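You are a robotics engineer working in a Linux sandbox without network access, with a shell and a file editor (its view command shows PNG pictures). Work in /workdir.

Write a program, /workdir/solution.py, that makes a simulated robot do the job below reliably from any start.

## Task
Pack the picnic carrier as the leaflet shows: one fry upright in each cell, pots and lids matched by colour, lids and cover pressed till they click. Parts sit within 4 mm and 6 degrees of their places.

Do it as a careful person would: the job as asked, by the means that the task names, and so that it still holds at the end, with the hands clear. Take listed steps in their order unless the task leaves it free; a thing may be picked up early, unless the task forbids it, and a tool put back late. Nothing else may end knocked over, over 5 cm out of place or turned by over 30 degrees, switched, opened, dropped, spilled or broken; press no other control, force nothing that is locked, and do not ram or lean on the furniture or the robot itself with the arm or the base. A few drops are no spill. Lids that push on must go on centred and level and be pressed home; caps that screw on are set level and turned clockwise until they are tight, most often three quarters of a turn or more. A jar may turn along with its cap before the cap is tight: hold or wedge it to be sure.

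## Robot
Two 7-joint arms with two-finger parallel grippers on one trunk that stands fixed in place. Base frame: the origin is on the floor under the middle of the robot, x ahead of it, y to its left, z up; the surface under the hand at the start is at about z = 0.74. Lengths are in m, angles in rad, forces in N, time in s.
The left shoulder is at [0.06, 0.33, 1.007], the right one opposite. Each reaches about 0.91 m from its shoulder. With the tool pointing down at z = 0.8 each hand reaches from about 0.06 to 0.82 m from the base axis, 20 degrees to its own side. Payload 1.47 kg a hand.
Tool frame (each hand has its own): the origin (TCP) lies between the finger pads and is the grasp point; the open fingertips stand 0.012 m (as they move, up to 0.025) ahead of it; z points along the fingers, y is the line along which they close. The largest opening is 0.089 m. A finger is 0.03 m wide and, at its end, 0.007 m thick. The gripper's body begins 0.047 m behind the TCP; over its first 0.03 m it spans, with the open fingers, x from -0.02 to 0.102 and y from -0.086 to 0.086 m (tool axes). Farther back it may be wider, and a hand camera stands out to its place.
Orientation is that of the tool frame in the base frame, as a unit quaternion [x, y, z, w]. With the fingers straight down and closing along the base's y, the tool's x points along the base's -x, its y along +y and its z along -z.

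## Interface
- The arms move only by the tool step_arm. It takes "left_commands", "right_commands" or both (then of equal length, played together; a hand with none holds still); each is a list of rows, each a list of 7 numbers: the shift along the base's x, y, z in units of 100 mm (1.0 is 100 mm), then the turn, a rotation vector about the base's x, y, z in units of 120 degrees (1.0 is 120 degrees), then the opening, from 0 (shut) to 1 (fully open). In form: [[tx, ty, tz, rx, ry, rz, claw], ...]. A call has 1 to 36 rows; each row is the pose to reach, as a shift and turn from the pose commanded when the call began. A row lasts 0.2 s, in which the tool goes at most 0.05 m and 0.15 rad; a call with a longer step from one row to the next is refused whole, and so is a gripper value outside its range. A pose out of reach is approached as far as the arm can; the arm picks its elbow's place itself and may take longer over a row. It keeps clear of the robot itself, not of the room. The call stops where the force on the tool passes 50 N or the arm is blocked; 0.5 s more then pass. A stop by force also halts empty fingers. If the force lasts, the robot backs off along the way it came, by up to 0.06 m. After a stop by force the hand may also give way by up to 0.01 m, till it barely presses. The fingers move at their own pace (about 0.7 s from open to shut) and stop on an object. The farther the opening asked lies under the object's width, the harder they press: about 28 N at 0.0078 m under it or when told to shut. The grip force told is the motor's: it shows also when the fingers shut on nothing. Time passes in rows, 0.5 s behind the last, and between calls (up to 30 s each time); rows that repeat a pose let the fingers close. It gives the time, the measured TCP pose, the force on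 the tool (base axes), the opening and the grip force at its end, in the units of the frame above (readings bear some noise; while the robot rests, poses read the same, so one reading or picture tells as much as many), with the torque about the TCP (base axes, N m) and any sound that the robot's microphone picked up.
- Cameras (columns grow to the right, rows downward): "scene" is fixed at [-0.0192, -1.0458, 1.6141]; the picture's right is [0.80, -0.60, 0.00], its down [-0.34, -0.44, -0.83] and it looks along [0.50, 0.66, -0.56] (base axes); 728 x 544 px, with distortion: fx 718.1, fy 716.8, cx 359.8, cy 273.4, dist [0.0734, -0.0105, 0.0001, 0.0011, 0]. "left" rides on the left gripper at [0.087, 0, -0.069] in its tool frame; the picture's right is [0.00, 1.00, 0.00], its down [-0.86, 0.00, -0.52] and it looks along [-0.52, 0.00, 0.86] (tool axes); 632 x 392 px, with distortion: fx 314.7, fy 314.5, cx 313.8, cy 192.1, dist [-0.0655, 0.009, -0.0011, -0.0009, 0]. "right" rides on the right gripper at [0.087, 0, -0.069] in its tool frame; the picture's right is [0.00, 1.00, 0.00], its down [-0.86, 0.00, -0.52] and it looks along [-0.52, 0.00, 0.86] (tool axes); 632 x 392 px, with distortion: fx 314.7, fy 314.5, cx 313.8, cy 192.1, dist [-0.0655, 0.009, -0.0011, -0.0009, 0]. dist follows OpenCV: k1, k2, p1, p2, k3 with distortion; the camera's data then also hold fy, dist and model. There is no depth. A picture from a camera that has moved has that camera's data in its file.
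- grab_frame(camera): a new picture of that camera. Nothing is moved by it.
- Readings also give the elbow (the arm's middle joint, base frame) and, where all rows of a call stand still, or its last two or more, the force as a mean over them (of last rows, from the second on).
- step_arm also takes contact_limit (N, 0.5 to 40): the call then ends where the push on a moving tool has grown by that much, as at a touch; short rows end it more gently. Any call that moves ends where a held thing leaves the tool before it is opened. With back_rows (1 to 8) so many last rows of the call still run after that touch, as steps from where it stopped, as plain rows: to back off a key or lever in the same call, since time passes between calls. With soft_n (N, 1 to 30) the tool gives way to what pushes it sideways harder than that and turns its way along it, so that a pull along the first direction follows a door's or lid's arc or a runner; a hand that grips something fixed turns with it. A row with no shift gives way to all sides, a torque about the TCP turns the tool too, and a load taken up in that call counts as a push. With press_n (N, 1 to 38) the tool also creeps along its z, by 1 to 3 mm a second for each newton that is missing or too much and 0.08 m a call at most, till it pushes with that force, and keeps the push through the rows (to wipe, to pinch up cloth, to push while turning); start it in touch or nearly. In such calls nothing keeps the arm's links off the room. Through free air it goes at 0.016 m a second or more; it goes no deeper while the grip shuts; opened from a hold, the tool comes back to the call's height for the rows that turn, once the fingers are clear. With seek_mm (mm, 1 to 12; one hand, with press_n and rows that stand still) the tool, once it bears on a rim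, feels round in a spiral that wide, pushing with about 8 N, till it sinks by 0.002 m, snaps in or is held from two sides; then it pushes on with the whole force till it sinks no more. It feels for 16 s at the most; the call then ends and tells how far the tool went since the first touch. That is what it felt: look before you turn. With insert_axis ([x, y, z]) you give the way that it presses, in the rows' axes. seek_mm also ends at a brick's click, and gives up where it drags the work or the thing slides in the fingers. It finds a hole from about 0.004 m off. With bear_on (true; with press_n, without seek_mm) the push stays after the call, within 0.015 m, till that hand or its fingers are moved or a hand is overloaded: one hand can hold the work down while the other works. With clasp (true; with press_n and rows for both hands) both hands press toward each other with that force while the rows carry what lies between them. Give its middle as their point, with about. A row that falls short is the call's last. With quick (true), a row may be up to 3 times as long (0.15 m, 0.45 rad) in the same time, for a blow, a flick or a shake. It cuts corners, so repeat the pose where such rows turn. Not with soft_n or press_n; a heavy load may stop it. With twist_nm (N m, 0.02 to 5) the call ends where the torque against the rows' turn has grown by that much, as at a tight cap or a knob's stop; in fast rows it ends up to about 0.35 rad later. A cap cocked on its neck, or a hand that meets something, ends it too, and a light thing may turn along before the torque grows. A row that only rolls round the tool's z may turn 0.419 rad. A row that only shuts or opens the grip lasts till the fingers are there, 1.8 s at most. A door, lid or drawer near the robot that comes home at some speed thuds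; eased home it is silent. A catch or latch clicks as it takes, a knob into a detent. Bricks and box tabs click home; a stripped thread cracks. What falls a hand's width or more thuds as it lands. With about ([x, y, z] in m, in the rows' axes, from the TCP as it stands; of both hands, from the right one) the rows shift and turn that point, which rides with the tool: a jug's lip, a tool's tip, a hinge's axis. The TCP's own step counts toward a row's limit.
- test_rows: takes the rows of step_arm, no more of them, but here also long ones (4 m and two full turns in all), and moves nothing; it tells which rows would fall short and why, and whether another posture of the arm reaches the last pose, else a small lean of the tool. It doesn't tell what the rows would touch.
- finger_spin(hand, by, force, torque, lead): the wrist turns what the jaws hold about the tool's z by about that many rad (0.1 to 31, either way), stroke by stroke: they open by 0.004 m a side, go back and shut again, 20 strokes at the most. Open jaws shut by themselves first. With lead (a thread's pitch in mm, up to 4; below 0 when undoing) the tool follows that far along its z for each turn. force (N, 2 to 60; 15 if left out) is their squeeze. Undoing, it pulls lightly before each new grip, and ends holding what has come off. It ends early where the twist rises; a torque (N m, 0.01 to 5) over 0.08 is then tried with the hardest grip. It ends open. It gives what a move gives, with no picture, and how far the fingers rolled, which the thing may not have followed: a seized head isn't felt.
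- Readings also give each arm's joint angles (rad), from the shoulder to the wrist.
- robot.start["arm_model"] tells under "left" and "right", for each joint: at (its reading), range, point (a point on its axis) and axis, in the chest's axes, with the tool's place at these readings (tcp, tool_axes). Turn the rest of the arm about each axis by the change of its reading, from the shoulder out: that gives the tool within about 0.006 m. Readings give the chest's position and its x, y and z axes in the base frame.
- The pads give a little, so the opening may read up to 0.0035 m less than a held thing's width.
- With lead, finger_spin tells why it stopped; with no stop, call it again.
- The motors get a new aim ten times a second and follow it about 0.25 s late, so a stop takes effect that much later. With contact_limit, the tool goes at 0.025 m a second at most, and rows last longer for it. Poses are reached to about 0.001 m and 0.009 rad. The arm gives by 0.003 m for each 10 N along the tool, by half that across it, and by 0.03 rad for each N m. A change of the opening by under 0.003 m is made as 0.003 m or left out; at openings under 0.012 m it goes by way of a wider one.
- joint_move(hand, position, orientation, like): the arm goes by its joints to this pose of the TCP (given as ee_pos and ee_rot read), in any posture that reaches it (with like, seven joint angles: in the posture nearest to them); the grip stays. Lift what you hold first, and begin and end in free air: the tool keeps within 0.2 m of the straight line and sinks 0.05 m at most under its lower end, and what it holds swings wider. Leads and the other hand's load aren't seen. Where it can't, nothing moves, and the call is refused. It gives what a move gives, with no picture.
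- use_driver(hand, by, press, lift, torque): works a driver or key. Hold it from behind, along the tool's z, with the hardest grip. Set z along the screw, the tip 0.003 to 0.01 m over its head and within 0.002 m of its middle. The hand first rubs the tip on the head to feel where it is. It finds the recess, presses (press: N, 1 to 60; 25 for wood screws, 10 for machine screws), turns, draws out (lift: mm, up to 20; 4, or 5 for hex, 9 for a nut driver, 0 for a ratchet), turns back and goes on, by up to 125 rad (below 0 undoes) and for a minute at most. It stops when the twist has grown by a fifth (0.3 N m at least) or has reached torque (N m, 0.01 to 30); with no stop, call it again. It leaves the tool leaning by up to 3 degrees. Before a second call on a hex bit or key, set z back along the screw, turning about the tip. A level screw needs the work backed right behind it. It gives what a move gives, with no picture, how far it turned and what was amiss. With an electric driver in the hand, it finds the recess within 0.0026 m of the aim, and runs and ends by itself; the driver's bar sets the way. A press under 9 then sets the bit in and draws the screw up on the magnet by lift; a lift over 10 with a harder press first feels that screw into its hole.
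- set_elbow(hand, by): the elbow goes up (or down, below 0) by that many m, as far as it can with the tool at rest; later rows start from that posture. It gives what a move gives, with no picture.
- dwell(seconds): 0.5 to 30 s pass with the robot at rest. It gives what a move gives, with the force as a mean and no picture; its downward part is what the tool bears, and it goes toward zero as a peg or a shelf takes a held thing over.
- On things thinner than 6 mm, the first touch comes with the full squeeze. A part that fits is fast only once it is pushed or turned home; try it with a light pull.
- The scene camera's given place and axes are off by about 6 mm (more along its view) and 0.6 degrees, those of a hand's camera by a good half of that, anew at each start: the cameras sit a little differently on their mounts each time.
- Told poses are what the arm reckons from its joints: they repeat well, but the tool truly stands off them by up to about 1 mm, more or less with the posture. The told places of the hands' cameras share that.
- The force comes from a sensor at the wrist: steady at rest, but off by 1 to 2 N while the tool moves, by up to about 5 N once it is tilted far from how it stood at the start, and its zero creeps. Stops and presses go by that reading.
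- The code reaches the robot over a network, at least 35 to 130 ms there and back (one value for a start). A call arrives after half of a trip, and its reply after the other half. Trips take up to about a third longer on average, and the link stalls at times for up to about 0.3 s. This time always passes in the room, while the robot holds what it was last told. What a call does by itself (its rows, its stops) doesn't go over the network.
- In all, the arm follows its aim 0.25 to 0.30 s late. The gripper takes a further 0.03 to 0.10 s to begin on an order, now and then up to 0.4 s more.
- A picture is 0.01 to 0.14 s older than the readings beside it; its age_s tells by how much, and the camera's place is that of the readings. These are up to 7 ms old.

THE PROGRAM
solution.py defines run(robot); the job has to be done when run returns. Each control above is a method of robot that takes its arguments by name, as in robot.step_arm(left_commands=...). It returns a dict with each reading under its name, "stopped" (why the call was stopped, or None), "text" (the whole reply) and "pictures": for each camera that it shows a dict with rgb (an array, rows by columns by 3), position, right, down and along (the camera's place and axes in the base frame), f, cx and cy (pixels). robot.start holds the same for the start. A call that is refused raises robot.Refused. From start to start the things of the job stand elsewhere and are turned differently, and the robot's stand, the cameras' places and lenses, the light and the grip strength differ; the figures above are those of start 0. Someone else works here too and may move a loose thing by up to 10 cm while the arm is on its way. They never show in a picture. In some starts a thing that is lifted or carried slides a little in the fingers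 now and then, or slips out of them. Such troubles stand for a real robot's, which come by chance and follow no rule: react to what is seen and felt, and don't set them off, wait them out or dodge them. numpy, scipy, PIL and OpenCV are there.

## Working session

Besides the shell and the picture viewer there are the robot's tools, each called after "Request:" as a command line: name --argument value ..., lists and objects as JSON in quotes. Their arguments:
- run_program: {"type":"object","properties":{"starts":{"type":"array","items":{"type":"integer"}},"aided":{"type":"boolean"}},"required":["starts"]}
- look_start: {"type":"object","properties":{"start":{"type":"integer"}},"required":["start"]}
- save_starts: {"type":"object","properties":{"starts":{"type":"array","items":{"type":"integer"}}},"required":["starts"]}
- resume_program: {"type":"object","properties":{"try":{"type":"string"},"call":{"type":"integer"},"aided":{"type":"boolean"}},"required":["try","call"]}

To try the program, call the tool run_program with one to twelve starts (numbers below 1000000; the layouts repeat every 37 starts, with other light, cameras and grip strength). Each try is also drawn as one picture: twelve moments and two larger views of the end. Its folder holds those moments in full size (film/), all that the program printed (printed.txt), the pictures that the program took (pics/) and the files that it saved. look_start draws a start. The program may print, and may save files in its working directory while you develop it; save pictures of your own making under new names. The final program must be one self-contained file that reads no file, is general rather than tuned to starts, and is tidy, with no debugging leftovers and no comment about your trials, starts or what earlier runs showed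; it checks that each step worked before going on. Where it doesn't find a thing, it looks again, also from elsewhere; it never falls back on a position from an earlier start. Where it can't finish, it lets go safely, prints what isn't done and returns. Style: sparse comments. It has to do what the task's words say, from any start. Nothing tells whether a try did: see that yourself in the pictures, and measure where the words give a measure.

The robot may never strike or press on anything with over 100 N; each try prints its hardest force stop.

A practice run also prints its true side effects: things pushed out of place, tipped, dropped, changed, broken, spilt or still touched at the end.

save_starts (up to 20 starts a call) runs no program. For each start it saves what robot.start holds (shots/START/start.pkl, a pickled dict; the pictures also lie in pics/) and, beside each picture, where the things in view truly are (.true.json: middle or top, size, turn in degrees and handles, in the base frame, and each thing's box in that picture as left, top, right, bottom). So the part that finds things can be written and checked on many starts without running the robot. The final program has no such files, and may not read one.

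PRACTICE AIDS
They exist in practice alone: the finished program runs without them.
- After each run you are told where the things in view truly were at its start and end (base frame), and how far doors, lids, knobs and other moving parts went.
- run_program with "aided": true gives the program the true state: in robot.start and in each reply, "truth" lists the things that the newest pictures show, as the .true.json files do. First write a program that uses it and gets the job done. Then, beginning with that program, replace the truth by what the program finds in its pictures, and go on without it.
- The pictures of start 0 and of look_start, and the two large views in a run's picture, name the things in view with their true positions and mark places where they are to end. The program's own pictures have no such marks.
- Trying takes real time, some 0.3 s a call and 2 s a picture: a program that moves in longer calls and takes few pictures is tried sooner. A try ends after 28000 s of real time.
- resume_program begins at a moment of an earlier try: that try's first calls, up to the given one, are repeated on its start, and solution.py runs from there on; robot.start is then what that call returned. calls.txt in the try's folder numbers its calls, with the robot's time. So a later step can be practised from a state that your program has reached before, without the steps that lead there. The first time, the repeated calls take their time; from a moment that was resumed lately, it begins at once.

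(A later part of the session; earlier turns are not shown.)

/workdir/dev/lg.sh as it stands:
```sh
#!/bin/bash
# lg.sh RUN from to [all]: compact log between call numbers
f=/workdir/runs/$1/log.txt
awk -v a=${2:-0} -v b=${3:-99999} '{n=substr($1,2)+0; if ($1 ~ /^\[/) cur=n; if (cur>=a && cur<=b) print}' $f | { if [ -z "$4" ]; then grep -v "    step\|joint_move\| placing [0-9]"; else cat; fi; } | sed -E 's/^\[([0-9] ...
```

```bash
cd /workdir && cat src/60_job.py | sed -n 300,564p
```

```text
    def lift(self, thing):
        """Pick a thing up; returns the spot that it is meant for."""
        plan = self.take(thing, self.choose)
        arm, start = plan.arm, plan.pick.spot.pose if thing.seat is None else thing.T
        leaving = start[:3, 2] if thing.carrier is self.rack and start[2, 2] > 0.9 else UP
        jammed = thing.carrier is self.rack and leaving[:2] @ (thing.centre - self.rack.centre)[:2] > 2
        arm.load, arm.hold, arm.origin = thing, plan.width, plan.pick
        arm.grasp = inv(over(plan.pick.tool, arm.T)) @ start
        thing.put(arm.T @ arm.grasp, arm)
        if jammed:
            # Leaning outward in an end slot, a divider would take the rack along.
            arm.go(arm.within_reach(shifted(thing.shape.levelled(start), z=1) @ inv(arm.grasp)), step=5)
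            leaving = UP
        arm.go(arm.within_reach(shifted(arm.T, *16 * leaving), 1), step=8)
        return plan.place.spot

    def placing(self, arm, spots):
        """How to bring the held thing to one of the spots, or just over it, with the grip as it is."""
        held = arm.load.local
        if arm.load.shape is FRY:
            # Let go from a slanting hand, a fry lands a little farther along the fingers.
            held = shifted(held, *1.9 * (UP - held[:3, 2] * held[2, 2]))
        grips, relief = Grips(arm.width, inv(held)[None], None), self.relief(arm.load)
        for z in 0, 2, 4, 7:
            raised = [spot._replace(pose=shifted(spot.pose, z=z), drop=spot.drop + z) for spot in spots]
            if (stop := Stops(arm, None, grips, raised, relief, NARROW).best(0)).tool is not None:
                break
        return stop

    def release(self, arm, opening, T, carrier=None, seat=None):
        thing, arm.load = arm.load, None
        thing.put(T, carrier, seat)
        arm.grip(opening)
        if thing is self.cover:
            arm.go(arm.within_reach(arm.T @ pose(z=-35), 1), step=12)

    def set_down(self, arm, spot=None):
        """Put the held thing down: at the given spot, else at a free one, else where it came from."""
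        thing = arm.load
        others = (variants(thing.shape, spots) for spots in (self.slots(thing), self.parking(thing)))
        for spots in filter(None, [spot and [spot], *others]):
            if thing.shape in DIVIDERS and abs(spots[0].pose[2, 1]) < 0.5:
                if self.insert(arm, self.rack, spots, 17):
                    return
            elif (stop := self.placing(arm, spots)).tool is not None:
                break
        else:
            stop = arm.origin
        self.travel(arm, stop.tool)
        self.descend(arm, shifted(stop.tool, z=-6), 3, 14)
        self.release(arm, stop.opening, shifted(stop.spot.pose, z=-stop.spot.drop))
        if stop is arm.origin:
            thing.lose()

    def hover(self, arm, home, spots, entry, checked):
        """Bring the held thing just over one of the spots in a home's frame, by sight; returns the stop, or None."""
        stop = self.placing(arm, carried(home.T, spots))
        for _ in range(6):
            if stop.tool is None:
                break
            chosen = carried(inv(home.T), [stop.spot])
            if gap(arm.T, over(stop.tool, arm.T), 100) > 8:
                self.travel(arm, stop.tool)
            low = shifted(stop.tool, z=entry - stop.spot.drop)
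            if arm.T[2, 3] > low[2, 3] + 12 and checked:
                self.descend(arm, low, 5, 0)
            view = self.look(arm)
            if not self.check_grip(arm, view):
                self.back_off(arm, 40)
                break
            self.check_home(home, view)
            stop, checked = self.placing(arm, carried(home.T, chosen)), True
            if stop.tool is None:
                stop = self.placing(arm, carried(home.T, spots))
            elif gap(arm.T, over(stop.tool, arm.T), 100) < 8 and arm.T[2, 3] < low[2, 3] + 14:
                return stop
        return None

    def insert(self, arm, home, spots, entry):
        """Put the held thing into a home, starting from a height over one of the spots; returns whether it went in."""
        thing, spots = arm.load, carried(inv(home.T), spots)
        tries = (0, 0), (0, 0), (1.5, 0), (-1.5, 0), (0, 1.5), (0, -1.5), (3.2, 0), (-3.2, 0)
        if home is self.rack:
            tries = [(0, y) for y in (0, 1.2, -1.2, 2.4, -2.4, 3.6, -3.6)]
        for k, (x, y) in enumerate(tries[:1 if thing.shape is FRY else None]):
            if (stop := self.hover(arm, home, spots, entry, k > 0)) is None:
                break
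            across, drop = (home.T if home is self.rack else stop.tool)[:2, 1], stop.spot.drop
            target = shifted(stop.tool, *(y * across + x * across[::-1] * (-1, 1)), -3)
            short = self.descend(arm, target, 4) - 3
            if short + drop < np.clip(entry - 15, 7, 30) or short < 2:
                self.release(arm, stop.opening, shifted(stop.spot.pose, z=-drop), home, stop.spot.seat)
                return True
            self.back_off(arm, max(entry - drop - short, 6))
        return False

    def move(self, thing):
        """Carry a thing home, or to where it can be gripped anew; returns whether it is home."""
        spot = None if thing.carrier in self.arms else self.lift(thing)
        self.use(thing.carrier)
        for arm in self.arms:
            arm.clicks = 0
        if spot and spot.seat is None:
            self.set_down(self.active, spot)
        elif not self.insert(self.active, thing.home, variants(thing.shape, self.goals(thing)), thing.entry):
            self.set_down(self.active)
        return thing.seat is not None

    def touch(self, thing, spots, force, depth):
        """Bear on one of the spots on a thing with shut fingers; returns the arm and its pose just clear of there."""
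        relief, stops = self.relief(thing), []
        for arm in self.arms:
            options = Stops(arm, None, POKES, spots, relief, [0])
            stops += [(options.best(g), POKES.costs[g] + 6 * (arm is not self.active), arm)
                      for g in np.argsort(options.bounds + POKES.costs)[:6]]
        stop, _, arm = min(stops, key=lambda s: s[0].cost + s[1])
        if stop.tool is None:
            raise Trouble(f"the {thing.name} cannot be reached")
        self.use(arm)
        self.travel(arm, shifted(stop.tool, z=thing.drops[-1] + 8))
        arm.grip(0)
        self.descend(arm, shifted(stop.tool, z=-depth), force, depth + 4)
        return arm, stop.tool

    def press(self, thing, force):
        """Press on the middle of a thing's top; returns how far above its seat it stayed, roughly."""
        arm, clear = self.touch(thing, [Spot(thing.T @ pose(z=2 * thing.shape.half[2]))], force, force + 6)
        proud = arm.T[2, 3] - clear[2, 3] + 3
        arm.go(arm.within_reach(shifted(clear, z=10), 1), step=10)
        return proud

    def drag(self, thing):
        """Slide a thing that cannot be gripped toward open space within reach, with the fingertips on its top."""
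        def merit(shift):
            slack = max(arm.slack(tool(*thing.centre + shift, 0)) for arm in self.arms)
            return np.minimum(room[cells_of(points + shift)], 70).mean() + min(slack, 30) / 2 - 0.1 * norm(shift)

        own = Relief([(thing.shape, thing.T)], np.float32(0)).maps[0]
        points = np.c_[np.argwhere(own) + CORNER, own[own > 0]][::11]
        heights = apply(thing.T, thing.shape.corners)[:, 2]
        taken = ~self.bare | (self.relief(thing).maps[0] > heights.min() + 4)
        room = cv2.distanceTransform((~taken).astype(np.uint8), cv2.DIST_L2, 5)
        shift = max(slides(points, taken, 130) or 15 * SIDES, key=lambda s: merit(s) + RANDOM.random())
        spots = [Spot(pose(*p), norm(p - thing.centre) / 8) for p in points[::len(points) // 40 + 1]]
        try:
            arm, _ = self.touch(thing, spots, 3, np.ptp(heights) + 6)
            start = shifted(arm.T, z=-2)
            arm.go(start, arm.within_reach(shifted(start, *shift)), step=5, touch=12)
            thing.put(shifted(thing.T, *(arm.T - start)[:3, 3]))
        finally:
            thing.lose()

    def fasten(self, thing):
        """Press a thing home if it needs that; returns whether it is."""
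        if thing.shape is SHORT:
            return any(self.press(thing, force) < 2.5 for force in (6, 14))
        if thing not in (*self.lids, self.cover):
            return True
        for force in 24, 34:
            if self.press(thing, force) < -8 or any(arm.clicks for arm in self.arms):
                break
        return any(arm.clicks for arm in self.arms)

    def inspect(self, thing):
        """Whether pictures show a thing at its seat."""
        arm = self.active or self.handy(thing.centre)
        if thing.shape is FRY:
            return self.check_upright(thing, arm)
        self.travel(arm, self.vantage(thing, arm.T))
        view = self.look(arm)
        self.check_home(thing.home, view)
        if self.refit(thing, [view], 2, 2):
            return True
        views = self.circle(thing.centre, 220)
        return self.follow(self.base, views) and self.refit(thing, views, 2, 2, 0.25)

    def pack(self, thing):
        """Bring a thing home, whatever state it is in; returns whether that worked."""
        self.forgive()
        for _ in range(12):
            with self.attempt():
                if thing.T is None:
                    self.recover(thing)
                if thing.seat is None and not self.move(thing):
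                    continue
                if self.fasten(thing) and self.inspect(thing):
                    return True
                thing.lose()
                raise Trouble(f"the {thing.name} does not sit right")
        return False

    def straighten(self, fries):
        """Pack fries, and set anew those that stand off their places; returns whether all are packed."""
        for _ in range(3):
            if not all(self.pack(fry) for fry in fries):
                return False
            if not (astray := [fry for fry in fries if fry.astray()]):
                break
            for fry in astray:
                with self.attempt():
                    self.move(fry)
                if not self.pack(fry):
                    return False
        return True

    def draw_near(self):
        """Slide the carrier by its holder toward the arm that serves the rack, if it is at the end of its reach."""
        def slack(point):
            return arm.slack(tool(*point[:2], TABLE + 140, 0))

        def choose(holder):
            arms = dict.fromkeys(self.arms, 0)
            plan = best_plan(arms, HOLDER, self.starts(holder), [Spot(holder.T)], self.relief(holder))
            if plan.arm is None:
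                raise Trouble("no grip on the holder")
            return plan

        arm = min(self.arms, key=lambda a: norm(self.long.centre - a.shoulder))
        centre = self.holder.centre
        if slack(centre) > 12:
            return
        rim = apply(self.base.T, pieces(outline(91, 72, 0), 6)[:, :3])
        taken = ~self.bare | (self.relief(self.base).maps[12] > TABLE + 1)
        if shifts := [s for s in slides(rim, taken, 260) if slack(centre + s) > slack(centre) + 5]:
            shift = max(shifts, key=lambda s: min(slack(centre + s), 45) - 0.1 * norm(s))
            arm = self.take(self.holder, choose).arm
            start = arm.T
            try:
                arm.go(shifted(start, *shift), step=5, touch=18)
            finally:
                self.base.put(shifted(self.base.T, *(arm.T - start)[:3, 3]))
                arm.grip(arm.width + 10)
            self.inspect(self.holder)

    def work(self):
        """Pack the parts in the leaflet's order; returns those that are not done."""
        todo = list(self.parts)
        try:
            self.survey()
            while todo:
                if todo[0] is self.long and self.long.T is not None:
                    with self.attempt():
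                        self.draw_near()
                if todo[0].shape is FRY:
                    todo[:-1] = sorted(todo[:-1], key=lambda fry: np.inf if fry.T is None else fry.centre[0])
                if todo[0] is self.cover and not self.straighten(self.fries):
                    break
                if not (self.straighten(todo[:1]) if todo[0].shape is FRY else self.pack(todo[0])):
                    break
                todo.pop(0)
        except Exception as trouble:
            print(trouble)
        for arm in self.arms:
            if arm.load:
                self.use(arm)
                with suppress(Trouble):
                    self.set_down(arm)
        self.park()
        return todo or [fry for fry in self.fries if fry.astray(4, 6)]


def run(robot):
    left = Job(robot).work()
    print("not done: " + ", ".join(thing.name for thing in left) if left else "the carrier is packed")
```

```bash
cd /workdir && ls runs | tail -3 && W=170 dev/lg.sh 045_start377 436 560 | head -90; cat src/50_scene.py | sed -n 1,274p
```

```text
044_start335
044_start377
045_start377
445 refit BASE q 0.81 d [-0.1 0.2 0] 
445 refit RACK q 0.62 d [-0.2 0 0] 
445 refit FRY q 0.64 d [-0.4 0.3 0] r [0 0 -0.3] 
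445 refit FRY q 0.75 d [-0.6 0.5 0] 
445 refit FRY q 0.59 d [-0.4 -0.5 0] 
445 refit FRY q 0.70 d [0.3 1.2 0] r [0 0 0.3] 
445 refit FRY q 0.66 d [-1.3 -0.1 0] 
445 search LONG 3 12 q 0.34 (793.6 24.7 741.5 yaw 66.1 tilt 90.0)
445 search LONG 3 20 q 0.41 (514.2 -1.2 774.7 yaw 90.0 tilt 137.6)
475 refit BASE q 0.73 d [1 0.4 0] 
475 refit RACK q 0.58 d [0 0 0.1] 
475 refit FRY q 0.81 d [-0.5 0 0] r [0 0 0.3] 
475 refit FRY q 0.89 d [-0.7 0.4 -0.1] r [0 0 -0.4] 
475 refit FRY q 0.83 d [-0.2 -0.3 0] 
475 refit FRY q 0.81 d [-0.8 -0.3 0] r [0 0 -0.3] 
475 refit FRY q 0.80 d [0.2 -0.8 0.1] 
475 refit FRY q 0.77 d [1.1 -1.1 0.1] 
475 search LONG 8 12 q 0.42 (791.7 20.3 741.5 yaw 74.0 tilt 90.0)
475 search LONG 8 20 q 0.44 (504.4 -19.5 786.3 yaw -90.0 tilt 152.8)
485 refit BASE q 0.82 d [-0.9 -0.4 0] 
485 refit RACK q 0.71 d [0.1 -0.1 0] 
485 refit FRY q 0.81 d [0.6 0.2 0] 
485 refit FRY q 0.74 d [0.6 0.3 0] r [0 0 0.3] 
485 refit FRY q 0.86 d [0.5 0.1 0] 
485 search LONG 3 12 q 0.34 (793.7 24.0 741.6 yaw 65.9 tilt 90.0)
485 search LONG 3 20 q 0.54 (793.9 44.4 757.6 yaw 79.7 tilt 144.4)
485 RECOVERED (793.9 44.4 757.6 yaw 79.7 tilt 144.4)
485 DRAG long divider (793.9 44.4 757.6 yaw 79.7 tilt 144.4)
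488 descend short 80.5
490 TROUBLE no grip on the long divider
491 RECOVER long divider
501 refit BASE q 0.81 d [-0.3 -0.1 0] 
501 refit TRAY q 0.49 d [-2 6.2 0] 
501 search TRAY 3 4 q 0.62 (658.3 267.0 740.3 yaw 3.9 tilt 0.0)
501 refit RACK q 0.01 d [2.4 3.4 0] r [0 0 -0.8] 
501 search RACK 3 4 q 0.58 (704.5 139.3 740.1 yaw 85.2 tilt 0.0)
501 refit FRY q 0.86 d [0 -0.5 0] r [0 0 -0.5] 
501 refit FRY q 0.78 d [0.3 -0.7 0] 
501 refit FRY q 0.79 d [0.2 -0.9 0.1] 
501 refit FRY q 0.69 d [-0.7 -1.2 0.1] r [0 0 -0.5] 
501 search LONG 3 12 q 0.21 (763.6 65.3 741.5 yaw -72.3 tilt 90.0)
501 search LONG 3 20 q 0.84 (709.5 85.0 760.2 yaw 96.3 tilt 90.7)
501 RECOVERED (709.5 85.0 760.2 yaw 96.3 tilt 90.7)
501 plan left cost 26.9 w 50 pick[1.6 lean -28 bear 117 slack 46 open 65] place[16.3 lean 60 bear 13 slack 264 open 59 seat None drop 0.0] PARK (666.7 167.5 793.6 yaw -15
502 test: left hand would fall short: row 13, 14, 15, 16, 17, 18, 19, 20, 21, 22, 23 (row 13: joint 7 at its end (1 is at the shoulder); short by 0.002 m and 1.379 rad; a
503 test: left hand would fall short: row 25, 26, 27, 28, 29, 30, 31, 32, 33, 34, 35, 36 (row 25: joint 7 at its end (1 is at the shoulder); short by 0.003 m and 1.484 ra
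503 plan left cost 30.9 w 50 pick[5.6 lean -28 bear 117 slack 46 open 65] place[16.3 lean 60 bear 13 slack 264 open 59 seat None drop 0.0] PARK (666.7 167.5 793.6 yaw -15
504 test: left hand would fall short: row 13, 14, 15, 16, 17, 18, 19, 20, 21, 22, 23 (row 13: joint 7 at its end (1 is at the shoulder); short by 0.002 m and 1.379 rad; a
505 test: left hand would fall short: row 25, 26, 27, 28, 29, 30, 31, 32, 33, 34, 35, 36 (row 25: joint 7 at its end (1 is at the shoulder); short by 0.003 m and 1.484 ra
505 plan left cost 34.9 w 50 pick[9.6 lean -28 bear 117 slack 46 open 65] place[16.3 lean 60 bear 13 slack 264 open 59 seat None drop 0.0] PARK (666.7 167.5 793.6 yaw -15
506 test: left hand would fall short: row 13, 14, 15, 16, 17, 18, 19, 20, 21, 22, 23 (row 13: joint 7 at its end (1 is at the shoulder); short by 0.002 m and 1.379 rad; a
507 test: left hand would fall short: row 25, 26, 27, 28, 29, 30, 31, 32, 33, 34, 35, 36 (row 25: joint 7 at its end (1 is at the shoulder); short by 0.003 m and 1.484 ra
507 plan left cost 11.9 w 50 pick[0.9 lean 28 bear -63 slack 46 open 65] place[2.0 lean 30 bear 2 slack 17 open 59 seat None drop 0.0] PARK (592.3 -287.7 741.5 yaw 135.0 
522 refit BASE q 0.80 d [0.2 -0.1 0.1] 
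522 refit TRAY q 0.65 d [0.8 1.3 0] r [0 0 -0.3] 
522 refit RACK q 0.67 d [-0.1 -0.1 0.1] 
522 refit LONG q 0.80 d [0.2 -0.1 -0.2] r [0.1 -0.3 0] 
522 refit LONG q 0.80 d [0 0 -0] 
522 plan left cost 11.7 w 50 pick[0.9 lean 28 bear -64 slack 47 open 65] place[1.9 lean 30 bear 2 slack 17 open 59 seat None drop 0.0] PARK (592.3 -287.7 741.5 yaw 135.0 
525 descend short 0.2
526 descend short -0.1
528 took w 49.9 q [0 1 0.4 1.2 0.2 0.8 -1.4]
532 descend short 3.2
533 plan right cost 27.1 w 50 pick[1.2 lean -30 bear -51 slack 81 open 65] place[16.1 lean 60 bear -44 slack 93 open 59 seat None drop 0.0] PARK (662.5 117.7 793.6 yaw 88
541 refit LONG q 0.84 d [1.4 -0.7 -0.1] 
541 refit LONG q 0.84 d [0 0 -0] 
541 plan right cost 26.0 w 50 pick[1.0 lean -30 bear -51 slack 80 open 65] place[16.0 lean 60 bear -44 slack 93 open 59 seat None drop 0.0] PARK (662.5 117.7 793.6 yaw 88
544 descend short 0.5
545 descend short 4.5
547 took w 49.9 q [-0.2 0.9 0.3 1.4 0.2 1.3 0.7]
553 grip LONG q 0.73 d [-0.2 0.3 0.2] 
553 refit RACK q 0.64 d [2.8 0.1 0] 
555 descend short 15.3
558 grip LONG q 0.68 d [0.1 0.2 0.1] r [0 -0.9 0] 
558 grip LONG q 0.66 d [-0.3 0.1 0.6] r [0 -1.2 0] 
558 refit RACK q 0.72 d [4.5 -0.4 0] 
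560 descend short 15.7
# ---------------------------------------------------------------- the things on the table

WORKSPACE = 300, 1020, -650, 650
FOUND = 0.45
LEANS = [pose(pitch=tilt) @ pose(yaw=yaw) for tilt in (13, 26, 39) for yaw in (0, 45, 90, 135)]


class Thing:
    """A thing whose pose is kept relative to what carries it; seats are its places in its home's frame."""

    def __init__(self, name, shape, home=None, seats=(), entry=26, drops=(0,)):
        self.name, self.shape, self.home, self.seats, self.entry, self.drops = name, shape, home, seats, entry, drops
        self.carrier = self.local = self.seat = self.last = self.glimpse = None
        self.askew = False

    @property
    def T(self):
        if self.carrier is None:
            return self.local
        return None if (T := self.carrier.T) is None else T @ self.local

    @property
    def centre(self):
        return apply(self.T, self.shape.centre)

    def put(self, T, carrier=None, seat=None, askew=False):
        self.local = T if carrier is None else inv(carrier.T) @ T
        self.carrier, self.seat, self.askew = carrier, seat, askew

    def lose(self):
        self.last = self.last if self.T is None else self.centre
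        self.put(None)

    def place(self, seat):
        """Where it belongs in its home; a fry makes up for half of the holder's play in the base."""
        if self.shape is not FRY:
            return self.seats[seat]
        return shifted(self.seats[seat], *apply(inv(self.home.local), self.home.seats[0][:3, 3])[:2] / 2)

    def astray(self, shift=2.4, turn=4.5):
        """Whether a fry stands too far from its place, or too much turned."""
        off = inv(self.place(self.seat)) @ self.local
        return norm(off[:2, 3]) > shift or abs((heading(off) + 45) % 90 - 45) > turn

    def rides(self, other):
        return self is other or isinstance(self.carrier, Thing) and self.carrier.rides(other)


def around(point, reach):
    return point[0] - reach, point[0] + reach, point[1] - reach, point[1] + reach


class Scene:
    """Where everything is, as far as the pictures tell."""

    def __init__(self):
        self.base, self.leaflet = Thing("base", BASE), Thing("leaflet", LEAFLET)
        self.tray, self.rack = Thing("tray", TRAY), Thing("rack", RACK)
        self.pots = [Thing(f"{c} pot", POTS[c], self.base, [pose(x, 37, 6)]) for c, x in RINGS.items()]
        self.lids = [Thing(f"{c} lid", LIDS[c], pot, [pose(z=34)], 14, [3]) for c, pot in zip(RINGS, self.pots)]
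        self.shaker = Thing("shaker", SHAKER, self.base, [pose(53.5, -40.5, 6)])
        self.ice = Thing("ice pack", ICE, self.base, [pose(53.5, -3.5, 6)])
        self.holder = Thing("holder", HOLDER, self.base, [pose(-30, -27.5, 6)])
        self.long = Thing("long divider", LONG, self.holder, [pose(z=4)], 52)
        grooves = [pose(x, 0, 4, 90) for x in (-16.5, 16.5)]
        self.shorts = [Thing("short divider", SHORT, self.holder, grooves, 56, [14, 18, 22]) for _ in grooves]
        cells = [pose(x, y, 4) for x in (0, -33, 33) for y in (-16.5, 16.5)]
        self.fries = [Thing("fry", FRY, self.holder, cells, 57, [0, 4, 8]) for _ in cells]
        self.cover = Thing("cover", COVER, self.base, [pose(z=16)], 19, [2])
        self.parts = [*self.pots, *self.lids, self.shaker, self.ice, self.holder, self.long, *self.shorts,
                      *self.fries, self.cover]
        self.things = [self.base, self.leaflet, self.tray, self.rack, *self.parts]
        self.bare = self.clutter = np.zeros(CELLS, bool)

    def others(self, thing=None):
        """Shapes and poses of everything but a thing and what it carries."""
        return [(t.shape, t.T) for t in self.things if t.T is not None and not t.rides(thing)]

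    def model(self, thing):
        """A thing's shape with what sits firmly in it, and the loose things that it carries."""
        riders = [t for t in self.parts if t is not thing and t.T is not None and t.rides(thing)]
        firm = [t for t in riders if t.shape not in (FRY, *DIVIDERS)]
        shape = thing.shape.joined([(t.shape, inv(thing.T) @ t.T) for t in firm]) if firm else thing.shape
        return shape, [(t.shape, t.T) for t in riders if t not in firm]

    def relief(self, without=None):
        return Relief(self.others(without), np.float32(TABLE) + np.float32(100) * self.clutter)

    def find(self, thing, views, area, rests=None, floor=0.0, loose=False, beat=0.0):
        """Search an area for a thing; returns how well it was seen, or 0 if no better than beat."""
        shape, others = self.model(thing)[0], self.others(thing)
        if loose and shape in DIVIDERS:
            guesses = scatter(shape, views, others, area, self.relief(thing).maps[0] + 500 * ~self.bare)
        else:
            stances = [shape.resting(rest, TABLE + floor) for rest in rests or shape.rests[:1]]
            guesses = hunches(shape, views, others, area, stances, self.bare)
        if area is WORKSPACE and shape is not LEAFLET:
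            guesses = [T for T in guesses if table_around(shape, T, views, others) > 0.45]
        T, q = search(shape, views, others, guesses, loose)
        if area is WORKSPACE and q > 0:
            thing.glimpse = apply(T, shape.centre)
        if q < max(beat, 0.52 if thing is self.base else 0.36 if thing is self.cover else FOUND):
            return 0.0
        level = shape.resting(shape.levelled(T), TABLE)
        askew = loose and apart(shape, T, level) > 2.5
        thing.put(level if loose and not askew else T, askew=askew)
        return q

    def relocate(self, thing, views, area):
        """Search for a thing that may have fallen, onto the table, onto something else or into its place."""
        q = self.find(thing, views, area, thing.shape.rests)
        stances = thing.shape.rests + LEANS * (thing.shape in (HOLDER, COVER))
        for floor in [0] if thing.shape in DIVIDERS else (8, 22, 38, 54, 75) if q < 0.7 else ():
            q = self.find(thing, views, around(thing.last, 130), stances, floor, True, q + 0.05) or q
        if q:
            self.turn_over(thing, views)
        places = [(spot.pose, thing.home, spot.seat) for spot in self.goals(thing, [0])]
        places += [(spot.pose, self.rack, None) for spot in self.slots(thing)]
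        # The rim of the base looks like that of a seated cover.
        shape = HANDLE if thing is self.cover else thing.shape
        for place, carrier, seat in places:
            spread = freedom((3, 3, 4), (5, 5, 5 if shape.spin else 0))
            T, better = fit(shape, place, best_views(shape, place, views), self.others(thing), spread)
            if better > max(q, FOUND):
                q = better
                thing.put(T, carrier, seat if apart(shape, T, place) < 7 else None)
        return q

    def turn_over(self, thing, views):
        """Settle which way up a lid is: its closed side shows no edges within the rim."""
        def marks(T):
            return sum((t.support() - 0.1).sum() for t in traces(LID_FACE, T, facing, self.others(thing), 0))

        if thing in self.lids:
            eyes = [apply(inv(thing.T), view.T[:3, 3]) for view in views]
            facing = [view for view, eye in zip(views, eyes) if abs(eye[2]) > 0.4 * norm(eye)]
            thing.put(min(thing.T, thing.T @ pose(z=12, roll=180), key=marks), askew=thing.askew)

    def find_all(self, views):
        """Look for everything that has no pose yet; returns what is still missing."""
        for thing in (self.leaflet, self.cover, self.tray, self.holder, self.rack, self.ice, self.shaker,
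                      *self.pots, *self.lids):
            if thing.T is None:
                self.find(thing, views, WORKSPACE)
        for fry in self.fries if self.tray.T is not None else ():
            if fry.T is None and self.find(fry, views, around(self.tray.centre, 115), floor=12.5):
                fry.put(fry.T, self.tray)
        if self.long.T is None and self.rack.T is not None:
            def support(T):
                at = T @ pose(0, 40, 6)
                return fit(LONG, at, best_views(LONG, at, views), self.others(), freedom((0.3, 2, 1), (0, 0, 1), at))[1]

            self.rack.put(max((self.rack.T @ twin for twin in RACK.twins), key=support))
            for divider, y in zip((self.long, *self.shorts), SLOTS):
                divider.put(self.rack.T @ pose(0, y, 6), self.rack)
        return [thing for thing in self.things if thing.T is None]

    def chart(self, views):
        """Map the bare table top, and what stands on it without being part of the job."""
        xs, ys = (CORNER[k] + np.arange(2, CELLS[k], 4) for k in (0, 1))
        grid = np.stack(np.meshgrid(xs, ys, TABLE, indexing="ij"), -1)[:, :, 0]
        plain = np.zeros(grid.shape[:2], bool)
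        for view in views:
            uv = view.project(grid)
            plain |= (view.lookup(view.colour("table", 1), uv) > 128) & view.sees(uv)
        known = widen(Relief(self.others(), np.float32(0)).maps[12][2::4, 2::4], 5) > 0
        deep = np.nonzero(plain[:, abs(ys - self.base.T[1, 3]) < 300].mean(1) > 0.2)[0]
        wide = np.nonzero(plain[deep].mean(0) > 0.2)[0]
        top = np.zeros(plain.shape, np.uint8)
        top[deep[0] + 2:deep[-1], wide[0] + 2:wide[-1] - 2] = 1
        bare = top * cv2.morphologyEx((plain | known).astype(np.uint8), cv2.MORPH_CLOSE, np.ones((3, 3)))
        clutter = cv2.morphologyEx(top - bare, cv2.MORPH_OPEN, np.ones((7, 7)))
        self.bare, self.clutter = (np.kron(m, np.ones((4, 4), np.uint8)) > 0 for m in (bare, clutter))

    def refit(self, thing, views, shift=6.0, turn=4.0, least=0.8 * FOUND):
        """Adjust a thing's pose to the pictures; returns how well they show it there, or 0."""
        (shape, loose), start = self.model(thing), thing.shape.levelled(thing.T)
        if thing.carrier is self.rack:
            start, spread = thing.T, freedom((3, 2, 0.5), (3, 0, 2), self.rack.T)
        elif thing.seat is not None:
            spread = freedom((shift, shift, 0), (0, 0, turn))
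        elif thing.askew:
            start, spread = thing.T, freedom(shift, 2 * turn)
        else:
            spread = freedom((shift, shift, 0.8), (0.3, 0.3, turn))
            floor = TABLE + 12.5 * (thing.carrier is self.tray)
            if abs(apply(start, shape.corners)[:, 2].min() - floor) < 4:
                start = shape.resting(start, floor)
        T, q = fit(shape, start, views, self.others(thing) + loose, spread)
        if q < least:
            return 0.0
        thing.put(T, thing.carrier, thing.seat, thing.askew)
        return q

    def stands(self, fry, view):
        """Refit a fry to a picture from straight above; returns whether it shows the fry standing."""
        end, misfit = fry_end(view, pose(*fry.centre + 37 * UP))
        eye = view.T[:3, 3]
        beside = eye + (apply(end, circle(15.5, 0)) - eye) * 1.14
        spill = view.lookup(view.colour("gold", 1), view.project(beside)) * view.visible(beside, self.others(fry))
        if misfit > 0.9 or spill.mean() > 0.22 * 255:
            return False
        fry.put(shifted(end, z=-75), fry.carrier, fry.seat)
        return True

    def shown(self, thing, views):
        """The largest share of a thing's outline that one of the pictures should show."""
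        points = apply(thing.T, thing.shape.corners[thing.shape.corners[:, 2] > 2])
        return max(view.visible(points, self.others(thing)).mean() for view in views)

    def follow(self, thing, views):
        """Refit a thing, or find where on the table it has been slid to; returns how well it was seen, or 0."""
        q = self.refit(thing, views)
        if q > 0.52 or thing.askew or apply(thing.T, thing.shape.corners)[:, 2].min() > TABLE + 4:
            return q
        return self.find(thing, views, around(thing.centre, 125), [thing.shape.levelled(thing.T)], beat=q + 0.1) or q

    def update(self, views, point, reach=230):
        """Bring the things that stand on the table near a point up to date."""
        for thing in self.things:
            if thing.carrier is None and thing.T is not None and thing is not self.leaflet:
                if norm(thing.centre[:2] - point[:2]) < reach and self.shown(thing, views) > 0.7:
                    self.follow(thing, views)

    def off_tray(self, views):
        """Lose the fries that the pictures should show on the tray but do not; returns them."""
        gone = [fry for fry in self.fries
                if fry.carrier is self.tray and self.shown(fry, views) > 0.7 and not self.refit(fry, views)]
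        for fry in gone:
            fry.lose()
        return gone

    def starts(self, thing):
        """Where a thing can be gripped; a divider in its rack gives way by tilting, a fallen fry by rolling."""
        T = thing.shape.levelled(thing.T) if thing.carrier is self.rack else thing.T
        spots = [Spot(T)]
        if thing.shape is FRY and thing.seat is not None:
            return [Spot(T @ pose(yaw=yaw), 5 * (yaw % 180 == 0)) for yaw in range(0, 360, 90)]
        if thing.carrier is self.rack and T[2, 2] > 0.9:
            spots = [Spot(T @ pose(z=44, roll=tilt) @ pose(z=-44), 3 * (tilt != 0) + (tilt / 5) ** 2)
                     for tilt in range(-24, 25, 4)]
        if thing.shape is FRY and thing.carrier is None and abs(T[2, 2]) < 0.98:
            spots.append(Spot(T @ pose(yaw=-np.degrees(np.arctan2(T[2, 0], T[2, 1])))))
        return variants(thing.shape, spots)

    def goals(self, thing, drops=None):
        """Where a thing may be let go in its home; the inner cells are best filled first."""
        taken = [other.seat for other in self.parts if other is not thing and other.seats is thing.seats]
        places = {k: thing.home.T @ thing.place(k) for k in range(len(thing.seats)) if k not in taken}
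        return [Spot(shifted(T, z=drop), 0.08 * (drop - thing.drops[0]) + 0.8 * (k > 1), k, drop)
                for k, T in places.items() for drop in drops or thing.drops]

    def slots(self, thing):
        """The places in the rack that are free for a thing."""
        free = [y for y in SLOTS if thing.shape in DIVIDERS and self.rack.T is not None
                and not intrudes(LONG, self.rack.T @ pose(0, y, 6), self.others(thing))]
        return [Spot(self.rack.T @ thing.shape.set_at(pose(pitch=pitch), 0, y, 6), 10 + abs(pitch) / 45)
                for y in free for pitch in (0, 90, -90, 180)]

    def parking(self, thing):
        """Where a thing can be put down on the table and gripped anew."""
        free = self.bare & (self.relief(thing).maps[0] < TABLE + 1)
        room = cv2.distanceTransform(free.astype(np.uint8), cv2.DIST_L2, 5)[::10, ::10] - thing.shape.radius
        xs, ys = np.meshgrid(*(CORNER[k] + np.arange(0, CELLS[k], 10) for k in (0, 1)), indexing="ij")
        spots = []
        for x, y in (thing.T[:2, 3], (500, 0)):
            merit = np.minimum(room, 70) - 0.15 * np.hypot(xs - x, ys - y) - 1e3 * (room < 14)
            i = np.unravel_index(merit.argmax(), merit.shape)
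            for rest in thing.shape.rests if merit[i] > -500 else ():
                for yaw in range(0, 360, 45) if thing.shape.spin or abs(rest[2, 2]) < 0.5 else [0]:
                    spots.append(Spot(thing.shape.set_at(pose(yaw=yaw) @ rest, xs[i], ys[i], TABLE)))
        return spots
```

```bash
cd /workdir && cat dev/hooks.py dev/res.py; sed -n '545,566p' runs/045_start377/calls.txt | cut -c1-220; grep -n "RACK\b\|SLOTS" src/10_geometry.py | head
```

```text
# ================================================================ DEV HOOKS
import time as _time, pickle as _pickle, traceback as _tb, sys as _sys
np.set_printoptions(suppress=True)
_LOG = open('log.txt', 'w'); _META = []; _N = [0]; _T0 = _time.time(); _TRUTH = [None]; _JOB = [None]; _TROUBLES = []
VERBOSE = True; MAX_TROUBLE = 7; STOP_AFTER = None
class _Abort(BaseException): pass
def _log(*a): _LOG.write('[%d %.0fs] ' % (_N[0], _time.time() - _T0) + ' '.join(map(str, a)) + '\n'); _LOG.flush()
_print = print
def print(t):
    if isinstance(t, Exception) and not isinstance(t, Trouble): _log(_tb.format_exc()); _print(_tb.format_exc()[-500:])
    _log('TROUBLE' if isinstance(t, Trouble) else 'SAY', t); _print(_N[0], str(t)[:70])
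    if isinstance(t, Trouble):
        _TROUBLES.append(t)
        if len(_TROUBLES) >= MAX_TROUBLE: raise _Abort()
def _show(T): return 'None' if T is None else '(%.1f %.1f %.1f yaw %.1f tilt %.1f)' % (*T[:3, 3], np.degrees(np.arctan2(T[1, 0], T[0, 0])), min(angle(T[:3, 2], np.array([0, 0, 1.])), 999))
def _name(shape):
    shape = shape.members[0][0]
    return next((k for k, v in globals().items() if v is shape), None) or shape.colour + ('pot' if shape in POTS.values() else 'lid')
def _lean(arm, T): return 'lean %.0f bear %.0f slack %.0f' % (np.copysign(angle(T[:3, 2], np.array([0, 0, -1.])), T[2, 0]), np.degrees(arm.bearing(T)), arm.slack(T))
class _Robot:
    def __init__(s, r): s.r = r; s.start = r.start; s.Refused = r.Refused
    def __getattr__(s, k):
        def f(**kw):
            _N[0] += 1
            try: out = getattr(s.r, k)(**kw)
            except s.Refused as e: _log('  REFUSED', k, str(e)[:200]); raise
            if out.get('truth'): _TRUTH[0] = out['truth']
            if k == 'test_rows' and 'short' in out['text']: _log('  test:', out['text'][:200])
            if k in ('step_arm', 'joint_move'):
                d = kw.get('hand') or ('left' if 'left_commands' in kw else 'right')
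                _log('    step' if k == 'step_arm' else '  joint_move', d[0], len(kw.get(d + '_commands', '')), (np.array(out[d + '_ee_pos']) * 1000).round(1), 'F', out[d + '_wrist_force'], 'w', out[d + '_opening'], 'q', np.round(out[d + '_joint angles'], 1), (out['stopped'] or '')[:90], *[l[:150] for l in out['text'].split('\n') if l.startswith('heard') or 'short' in l])
            return out
        return f
_look = Arm.look
def look(s, haze=0.0):
    v = _look(s, haze)
    v.n = _N[0]
    _META.append(dict(n=v.n, haze=haze, load=s.load and s.load.name, side=s.side, tool=v.tool, opening=v.opening, truth=_TRUTH[0], q=s.joints, things=[(t.name, _name(t.shape), t.T) for t in _JOB[0].things]))
    return v
Arm.look = look
_FITS = []
def _err(shape, U):
    c = min((np.array(t['centre']) * 1000 - apply(U, shape.centre) for t in _TRUTH[0] or [] if 'centre' in t), key=norm, default=None)
    return -c if c is not None and norm(c) < 15 else None
def _keep(who, shape, T, U, q, views, others, spread):
    _FITS.append(dict(who=who, n=_N[0], shape=_name(shape), members=[(_name(s), t) for s, t in shape.members[1:]], T=T, U=U, q=q, views=[v.n for v in views], others=[(_name(s), t) for s, t in others], spread=spread, err=_err(shape, U), err0=_err(shape, T)))
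_fit = fit
def fit(shape, T, views, others, spread):
    U, q = _fit(shape, T, views, others, spread)
    who = _sys._getframe(1).f_code.co_qualname
    who = 'grip' if 'check_grip' in who else 'refit' if who == 'Scene.refit' else None
    if who:
        R = views[-1].tool[:3, :3].T if who == 'grip' else np.eye(3); e = _err(shape, U)
        _log('   ', who, _name(shape), 'q %.2f' % q, 'd', (R @ (apply(U, shape.centre) - apply(T, shape.centre))).round(1), 'r', (R @ np.degrees(rotvec(U @ inv(T)))).round(1), '' if e is None else 'err ' + str((R @ e).round(1)))
        _keep(who, shape, T, U, q, views, others, spread)
    return U, q
_fry_end = fry_end
def fry_end(view, T):
    U, m = _fry_end(view, T); _log('    end misfit %.2f d %s' % (m, (U - T)[:2, 3].round(1))); return U, m
_search = search
def search(shape, views, others, guesses, *a):
    T, q = _search(shape, views, others, guesses, *a)
    _log('   search', _name(shape), len(views), len(guesses), 'q %.2f' % q, _show(T))
    if T is not None: _keep('search', shape, T, T, q, best_views(shape, T, views), others, None)
    return T, q
def _wrap(cls, name, before=None, after=None):
    f = getattr(cls, name, None)
    if f is None: return
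    def g(s, *a, **k):
        if before: _log(before(s, *a, **k))
        t = _time.time()
        out = f(s, *a, **k)
        if after: _log(after(s, out, *a, **k), '%.1fs' % (_time.time() - t))
        return out
    setattr(cls, name, g)
def _plan(p): return '%s cost %.1f w %.0f pick[%.1f %s open %.0f] place[%.1f %s open %.0f seat %s drop %s]' % (p.arm.side, p.cost, p.width, p.pick.cost, _lean(p.arm, p.pick.tool), p.pick.opening, p.place.cost, _lean(p.arm, p.place.tool), p.place.opening, p.place.spot.seat, p.place.spot.drop) + (' PARK ' + _show(p.place.spot.pose) if p.place.spot.seat is None else '')
def _packed(s, o, t):
    if STOP_AFTER and STOP_AFTER in t.name: raise _Abort()
    return 'PACKED %s %s' % (t.name, o)
_wrap(Job, 'pack', lambda s, t: 'PACK ' + t.name + ' ' + _show(t.T), _packed)
_wrap(Job, 'choose', None, lambda s, o, t: '  plan ' + _plan(o))
_wrap(Job, 'take', None, lambda s, o, *a: '  took w %.1f q %s' % (o.arm.width, o.arm.joints.round(1)))
_wrap(Job, 'placing', None, lambda s, o, a, *r: '   placing ' + ('NONE' if o.tool is None else '%.1f %s seat %s drop %s' % (o.cost, _lean(a, o.tool), o.spot.seat, o.spot.drop)))
_wrap(Job, 'descend', None, lambda s, o, a, *r: '   descend short %.1f' % o)
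_wrap(Job, 'insert', None, lambda s, o, *r: '  insert %s' % o)
_wrap(Job, 'press', None, lambda s, o, t, f: '  press %d proud %.1f clicks %s' % (f, o, [a.clicks for a in s.arms]))
def _true(s, t):
    if not _TRUTH[0] or t.T is None or t.seat is None: return ''
    def near(x, key): return min((u for u in _TRUTH[0] if 'centre' in u and key in u['name']), key=lambda u: norm(np.array(u['centre']) * 1000 - x.centre), default=None)
    a, h = near(t, t.name.split()[-1] if t.shape is not FRY else 'zucch'), near(t.home, t.home.name.split()[-1])
    if a is None or h is None: return ''
    d = (np.array(a['centre']) - h['centre']) * 1000; c = t.home.T[:3, :3] @ (apply(t.seats[t.seat], t.shape.centre) - t.home.shape.centre)
    return 'TRUE off %s yaw %.0f tilt %s' % ((d - c).round(1), (a['yaw'] - h['yaw'] + 45) % 90 - 45 if t.shape.spin else 0, a.get('tilt'))
_wrap(Job, 'inspect', None, lambda s, o, t: '  inspect %s %.2f local %s %s' % (t.name, o, _show(t.local), _true(s, t)))
_wrap(Job, 'straighten', None, lambda s, o, t: 'STRAIGHT %s astray %s' % (o, o and [f.seat is not None and bool(f.astray()) for f in t]))
_wrap(Job, 'recover', lambda s, t: 'RECOVER ' + t.name, lambda s, o, t: 'RECOVERED ' + _show(t.T))
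_wrap(Job, 'draw_near', None, lambda s, o: 'DRAWN base ' + _show(s.base.T))
_wrap(Job, 'survey', None, lambda s, o: 'SURVEY base %s missing %s' % (_show(s.base.T), [t.name for t in s.things if t.T is None]))
_init = Job.__init__
def init(s, robot): _init(s, robot); _JOB[0] = s
Job.__init__ = init
_run = run
def run(robot):
    try: _run(_Robot(robot))
    except _Abort: _log('ABORT')
    except Exception: _log(_tb.format_exc()); _print(_tb.format_exc()[-500:])
    j = _JOB[0]
    cv2.imwrite('chart.png', (j.bare * 100 + j.clutter * 255 + (j.relief().maps[0] > TABLE + 1) * ~j.clutter * 80).astype(np.uint8)[::-2, ::-2])
    _pickle.dump(dict(meta=_META, fits=_FITS, cameras={a.side: a.camera for a in j.arms}, grey={a.side: a.grey for a in j.arms}, bare=np.packbits(j.bare), clutter=np.packbits(j.clutter)), open('dev.pkl', 'wb'))
    _log('END')
# ---- drop injection (practice only): INJECT = {name part: probability}
INJECT = {}; _RNG = np.random.default_rng(int(abs(_time.time() * 1000)) % 100000); _DONE = {}; ROWS = (6, 30); ONCE = 1
_lift = Job.lift
def lift(s, thing):
    spot = _lift(s, thing); a = thing.carrier; a._left = None
    p = next((v for k, v in INJECT.items() if k in thing.name), 0)
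    if _DONE.get(id(thing), 0) < 1:
        _DONE[id(thing)] = 1
        if _RNG.random() < p: a._left = int(_RNG.integers(*ROWS)) - 5
    return spot
Job.lift = lift
_play = Arm.play
def play(s, poses, **o):
    left = getattr(s, '_left', None)
    if s.load and left is not None:
        if o: left = 0; poses = [s.aim] * 3
        if left < len(poses):
            s._left = None; poses = (list(poses) + poses[-1:] * 3)[:left + 3]; c = s.commands(poses)
            for r in list(c.values())[0][left:]: r[6] = min(1.0, (s.width + 9) / SPAN)
            _log('INJECT', s.load.name, 'row', left); r = s.robot.step_arm(**c); thing, s.load = s.load, None; s.read(r); s.load = thing; s.aim = s.T
            return _play(s, [s.aim] * 2)
        s._left -= len(poses)
    return _play(s, poses, **o)
Arm.play = play
def GO_ON(limit=5):
    global MAX_TROUBLE
    MAX_TROUBLE = 999; pack = Job.pack; pr = globals()['print']
    class Skip(Exception): pass
    def p(s, t):
        n0 = len(_TROUBLES)
        def pr2(x):
            pr(x)
            if len(_TROUBLES) - n0 > limit: raise Skip()
        if t.home.T is None or t.home is not s.base and t.home.seat is None or getattr(t, '_failed', 0): return True
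        globals()['print'] = pr2
        try: ok = pack(s, t)
        except Skip: ok = False
        except Exception: _log(_tb.format_exc()); ok = False
        globals()['print'] = pr
        if not ok:
            _log('FAILED', t.name); t._failed = 1; s.retreat()
            for a in s.arms:
                if a.load: a.load.lose(); a.load = None; a.grip(SPAN)
        return True
    Job.pack = p; st = Job.straighten
    Job.straighten = lambda s, fs: all(s.pack(f) for f in fs if f.seat is None) and st(s, [f for f in fs if f.seat is not None]) or True
    dn = Job.draw_near; Job.draw_near = lambda s: s.holder.seat is not None and dn(s)
_wrap(Job, 'drag', lambda s, t: 'DRAG ' + t.name + ' ' + _show(t.T))
def UNTIL(word):
    pack = Job.pack
    def p(s, t):
        if word in t.name: raise _Abort()
        return pack(s, t)
    Job.pack = p
import sys,pickle,zlib,base64,glob,subprocess
D=pickle.load(open('/workdir/runs/'+sys.argv[1]+'/dev.pkl','rb'))
m=min(D['meta'],key=lambda m:abs(m['n']-int(sys.argv[2])))
S=dict({k:D[k] for k in ('cameras','grey','bare','clutter')},meta=dict(m,truth=None),model=pickle.load(open('/workdir/shots/0/start.pkl','rb'))['arm_model'])
code=open('/workdir/dev/state.py').read()+'''
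import zlib as _z, base64 as _b
_S = _pickle.loads(_z.decompress(_b.b64decode(%r)))
_N[0] = %d
_ainit = Arm.__init__
def _a(s, robot, side):
    robot.start.setdefault('pictures', {}); robot.start['pictures'] = {**robot.start['pictures'], side: dict(right=[1, 0, 0], down=[0, 1, 0], along=[0, 0, 1], position=[0, 0, 0])}
    robot.start.setdefault('arm_model', _S['model']); _ainit(s, robot, side)
Arm.__init__ = _a
def _survey(s):
    _restore(s, _S); s._skip = [t for t in s.parts if t.seat is not None]; AFTER(s)
def AFTER(s): pass
Job.survey = _survey
_pack = Job.pack
def _p(s, t):
    if t in s._skip: s._skip.remove(t); return True
    return _pack(s, t)
Job.pack = _p
'''%(base64.b64encode(zlib.compress(pickle.dumps(S))),m['n']-1)
subprocess.run(['python','/workdir/dev/build.py','dev'])
open('/workdir/solution.py','a').write(code+''.join('\n'+(open(a).read() if a.endswith('.py') else a.replace('\\n','\n')) for a in sys.argv[3:])+'\n')
print('resume at call',m['n']-1,m['side'],m['load'])
545 1060.2 s step_arm
546 1061.5 s step_arm
547 1062.7 s step_arm
548 1064.4 s step_arm
549 1065.9 s step_arm
550 1071.2 s step_arm
551 1072.5 s step_arm
552 1073.6 s dwell
553 1073.7 s grab_frame
554 1075.2 s step_arm
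555 1077.2 s step_arm
556 1078.4 s step_arm
557 1079.6 s dwell
558 1079.7 s grab_frame
559 1081.1 s step_arm
560 1083.0 s step_arm
561 1084.2 s step_arm
562 1085.4 s dwell
563 1085.5 s grab_frame
564 1087.0 s step_arm
565 1088.7 s step_arm
566 1090.0 s step_arm
268:SLOTS = 40, 0, -40
269:RACK = Shape([block(42, 59, 0, 6),
273:              *([(-42, y + s, 17.5), (42, y + s, 17.5)] for y in SLOTS for s in (-2.2, 2.2))], step=6)
```

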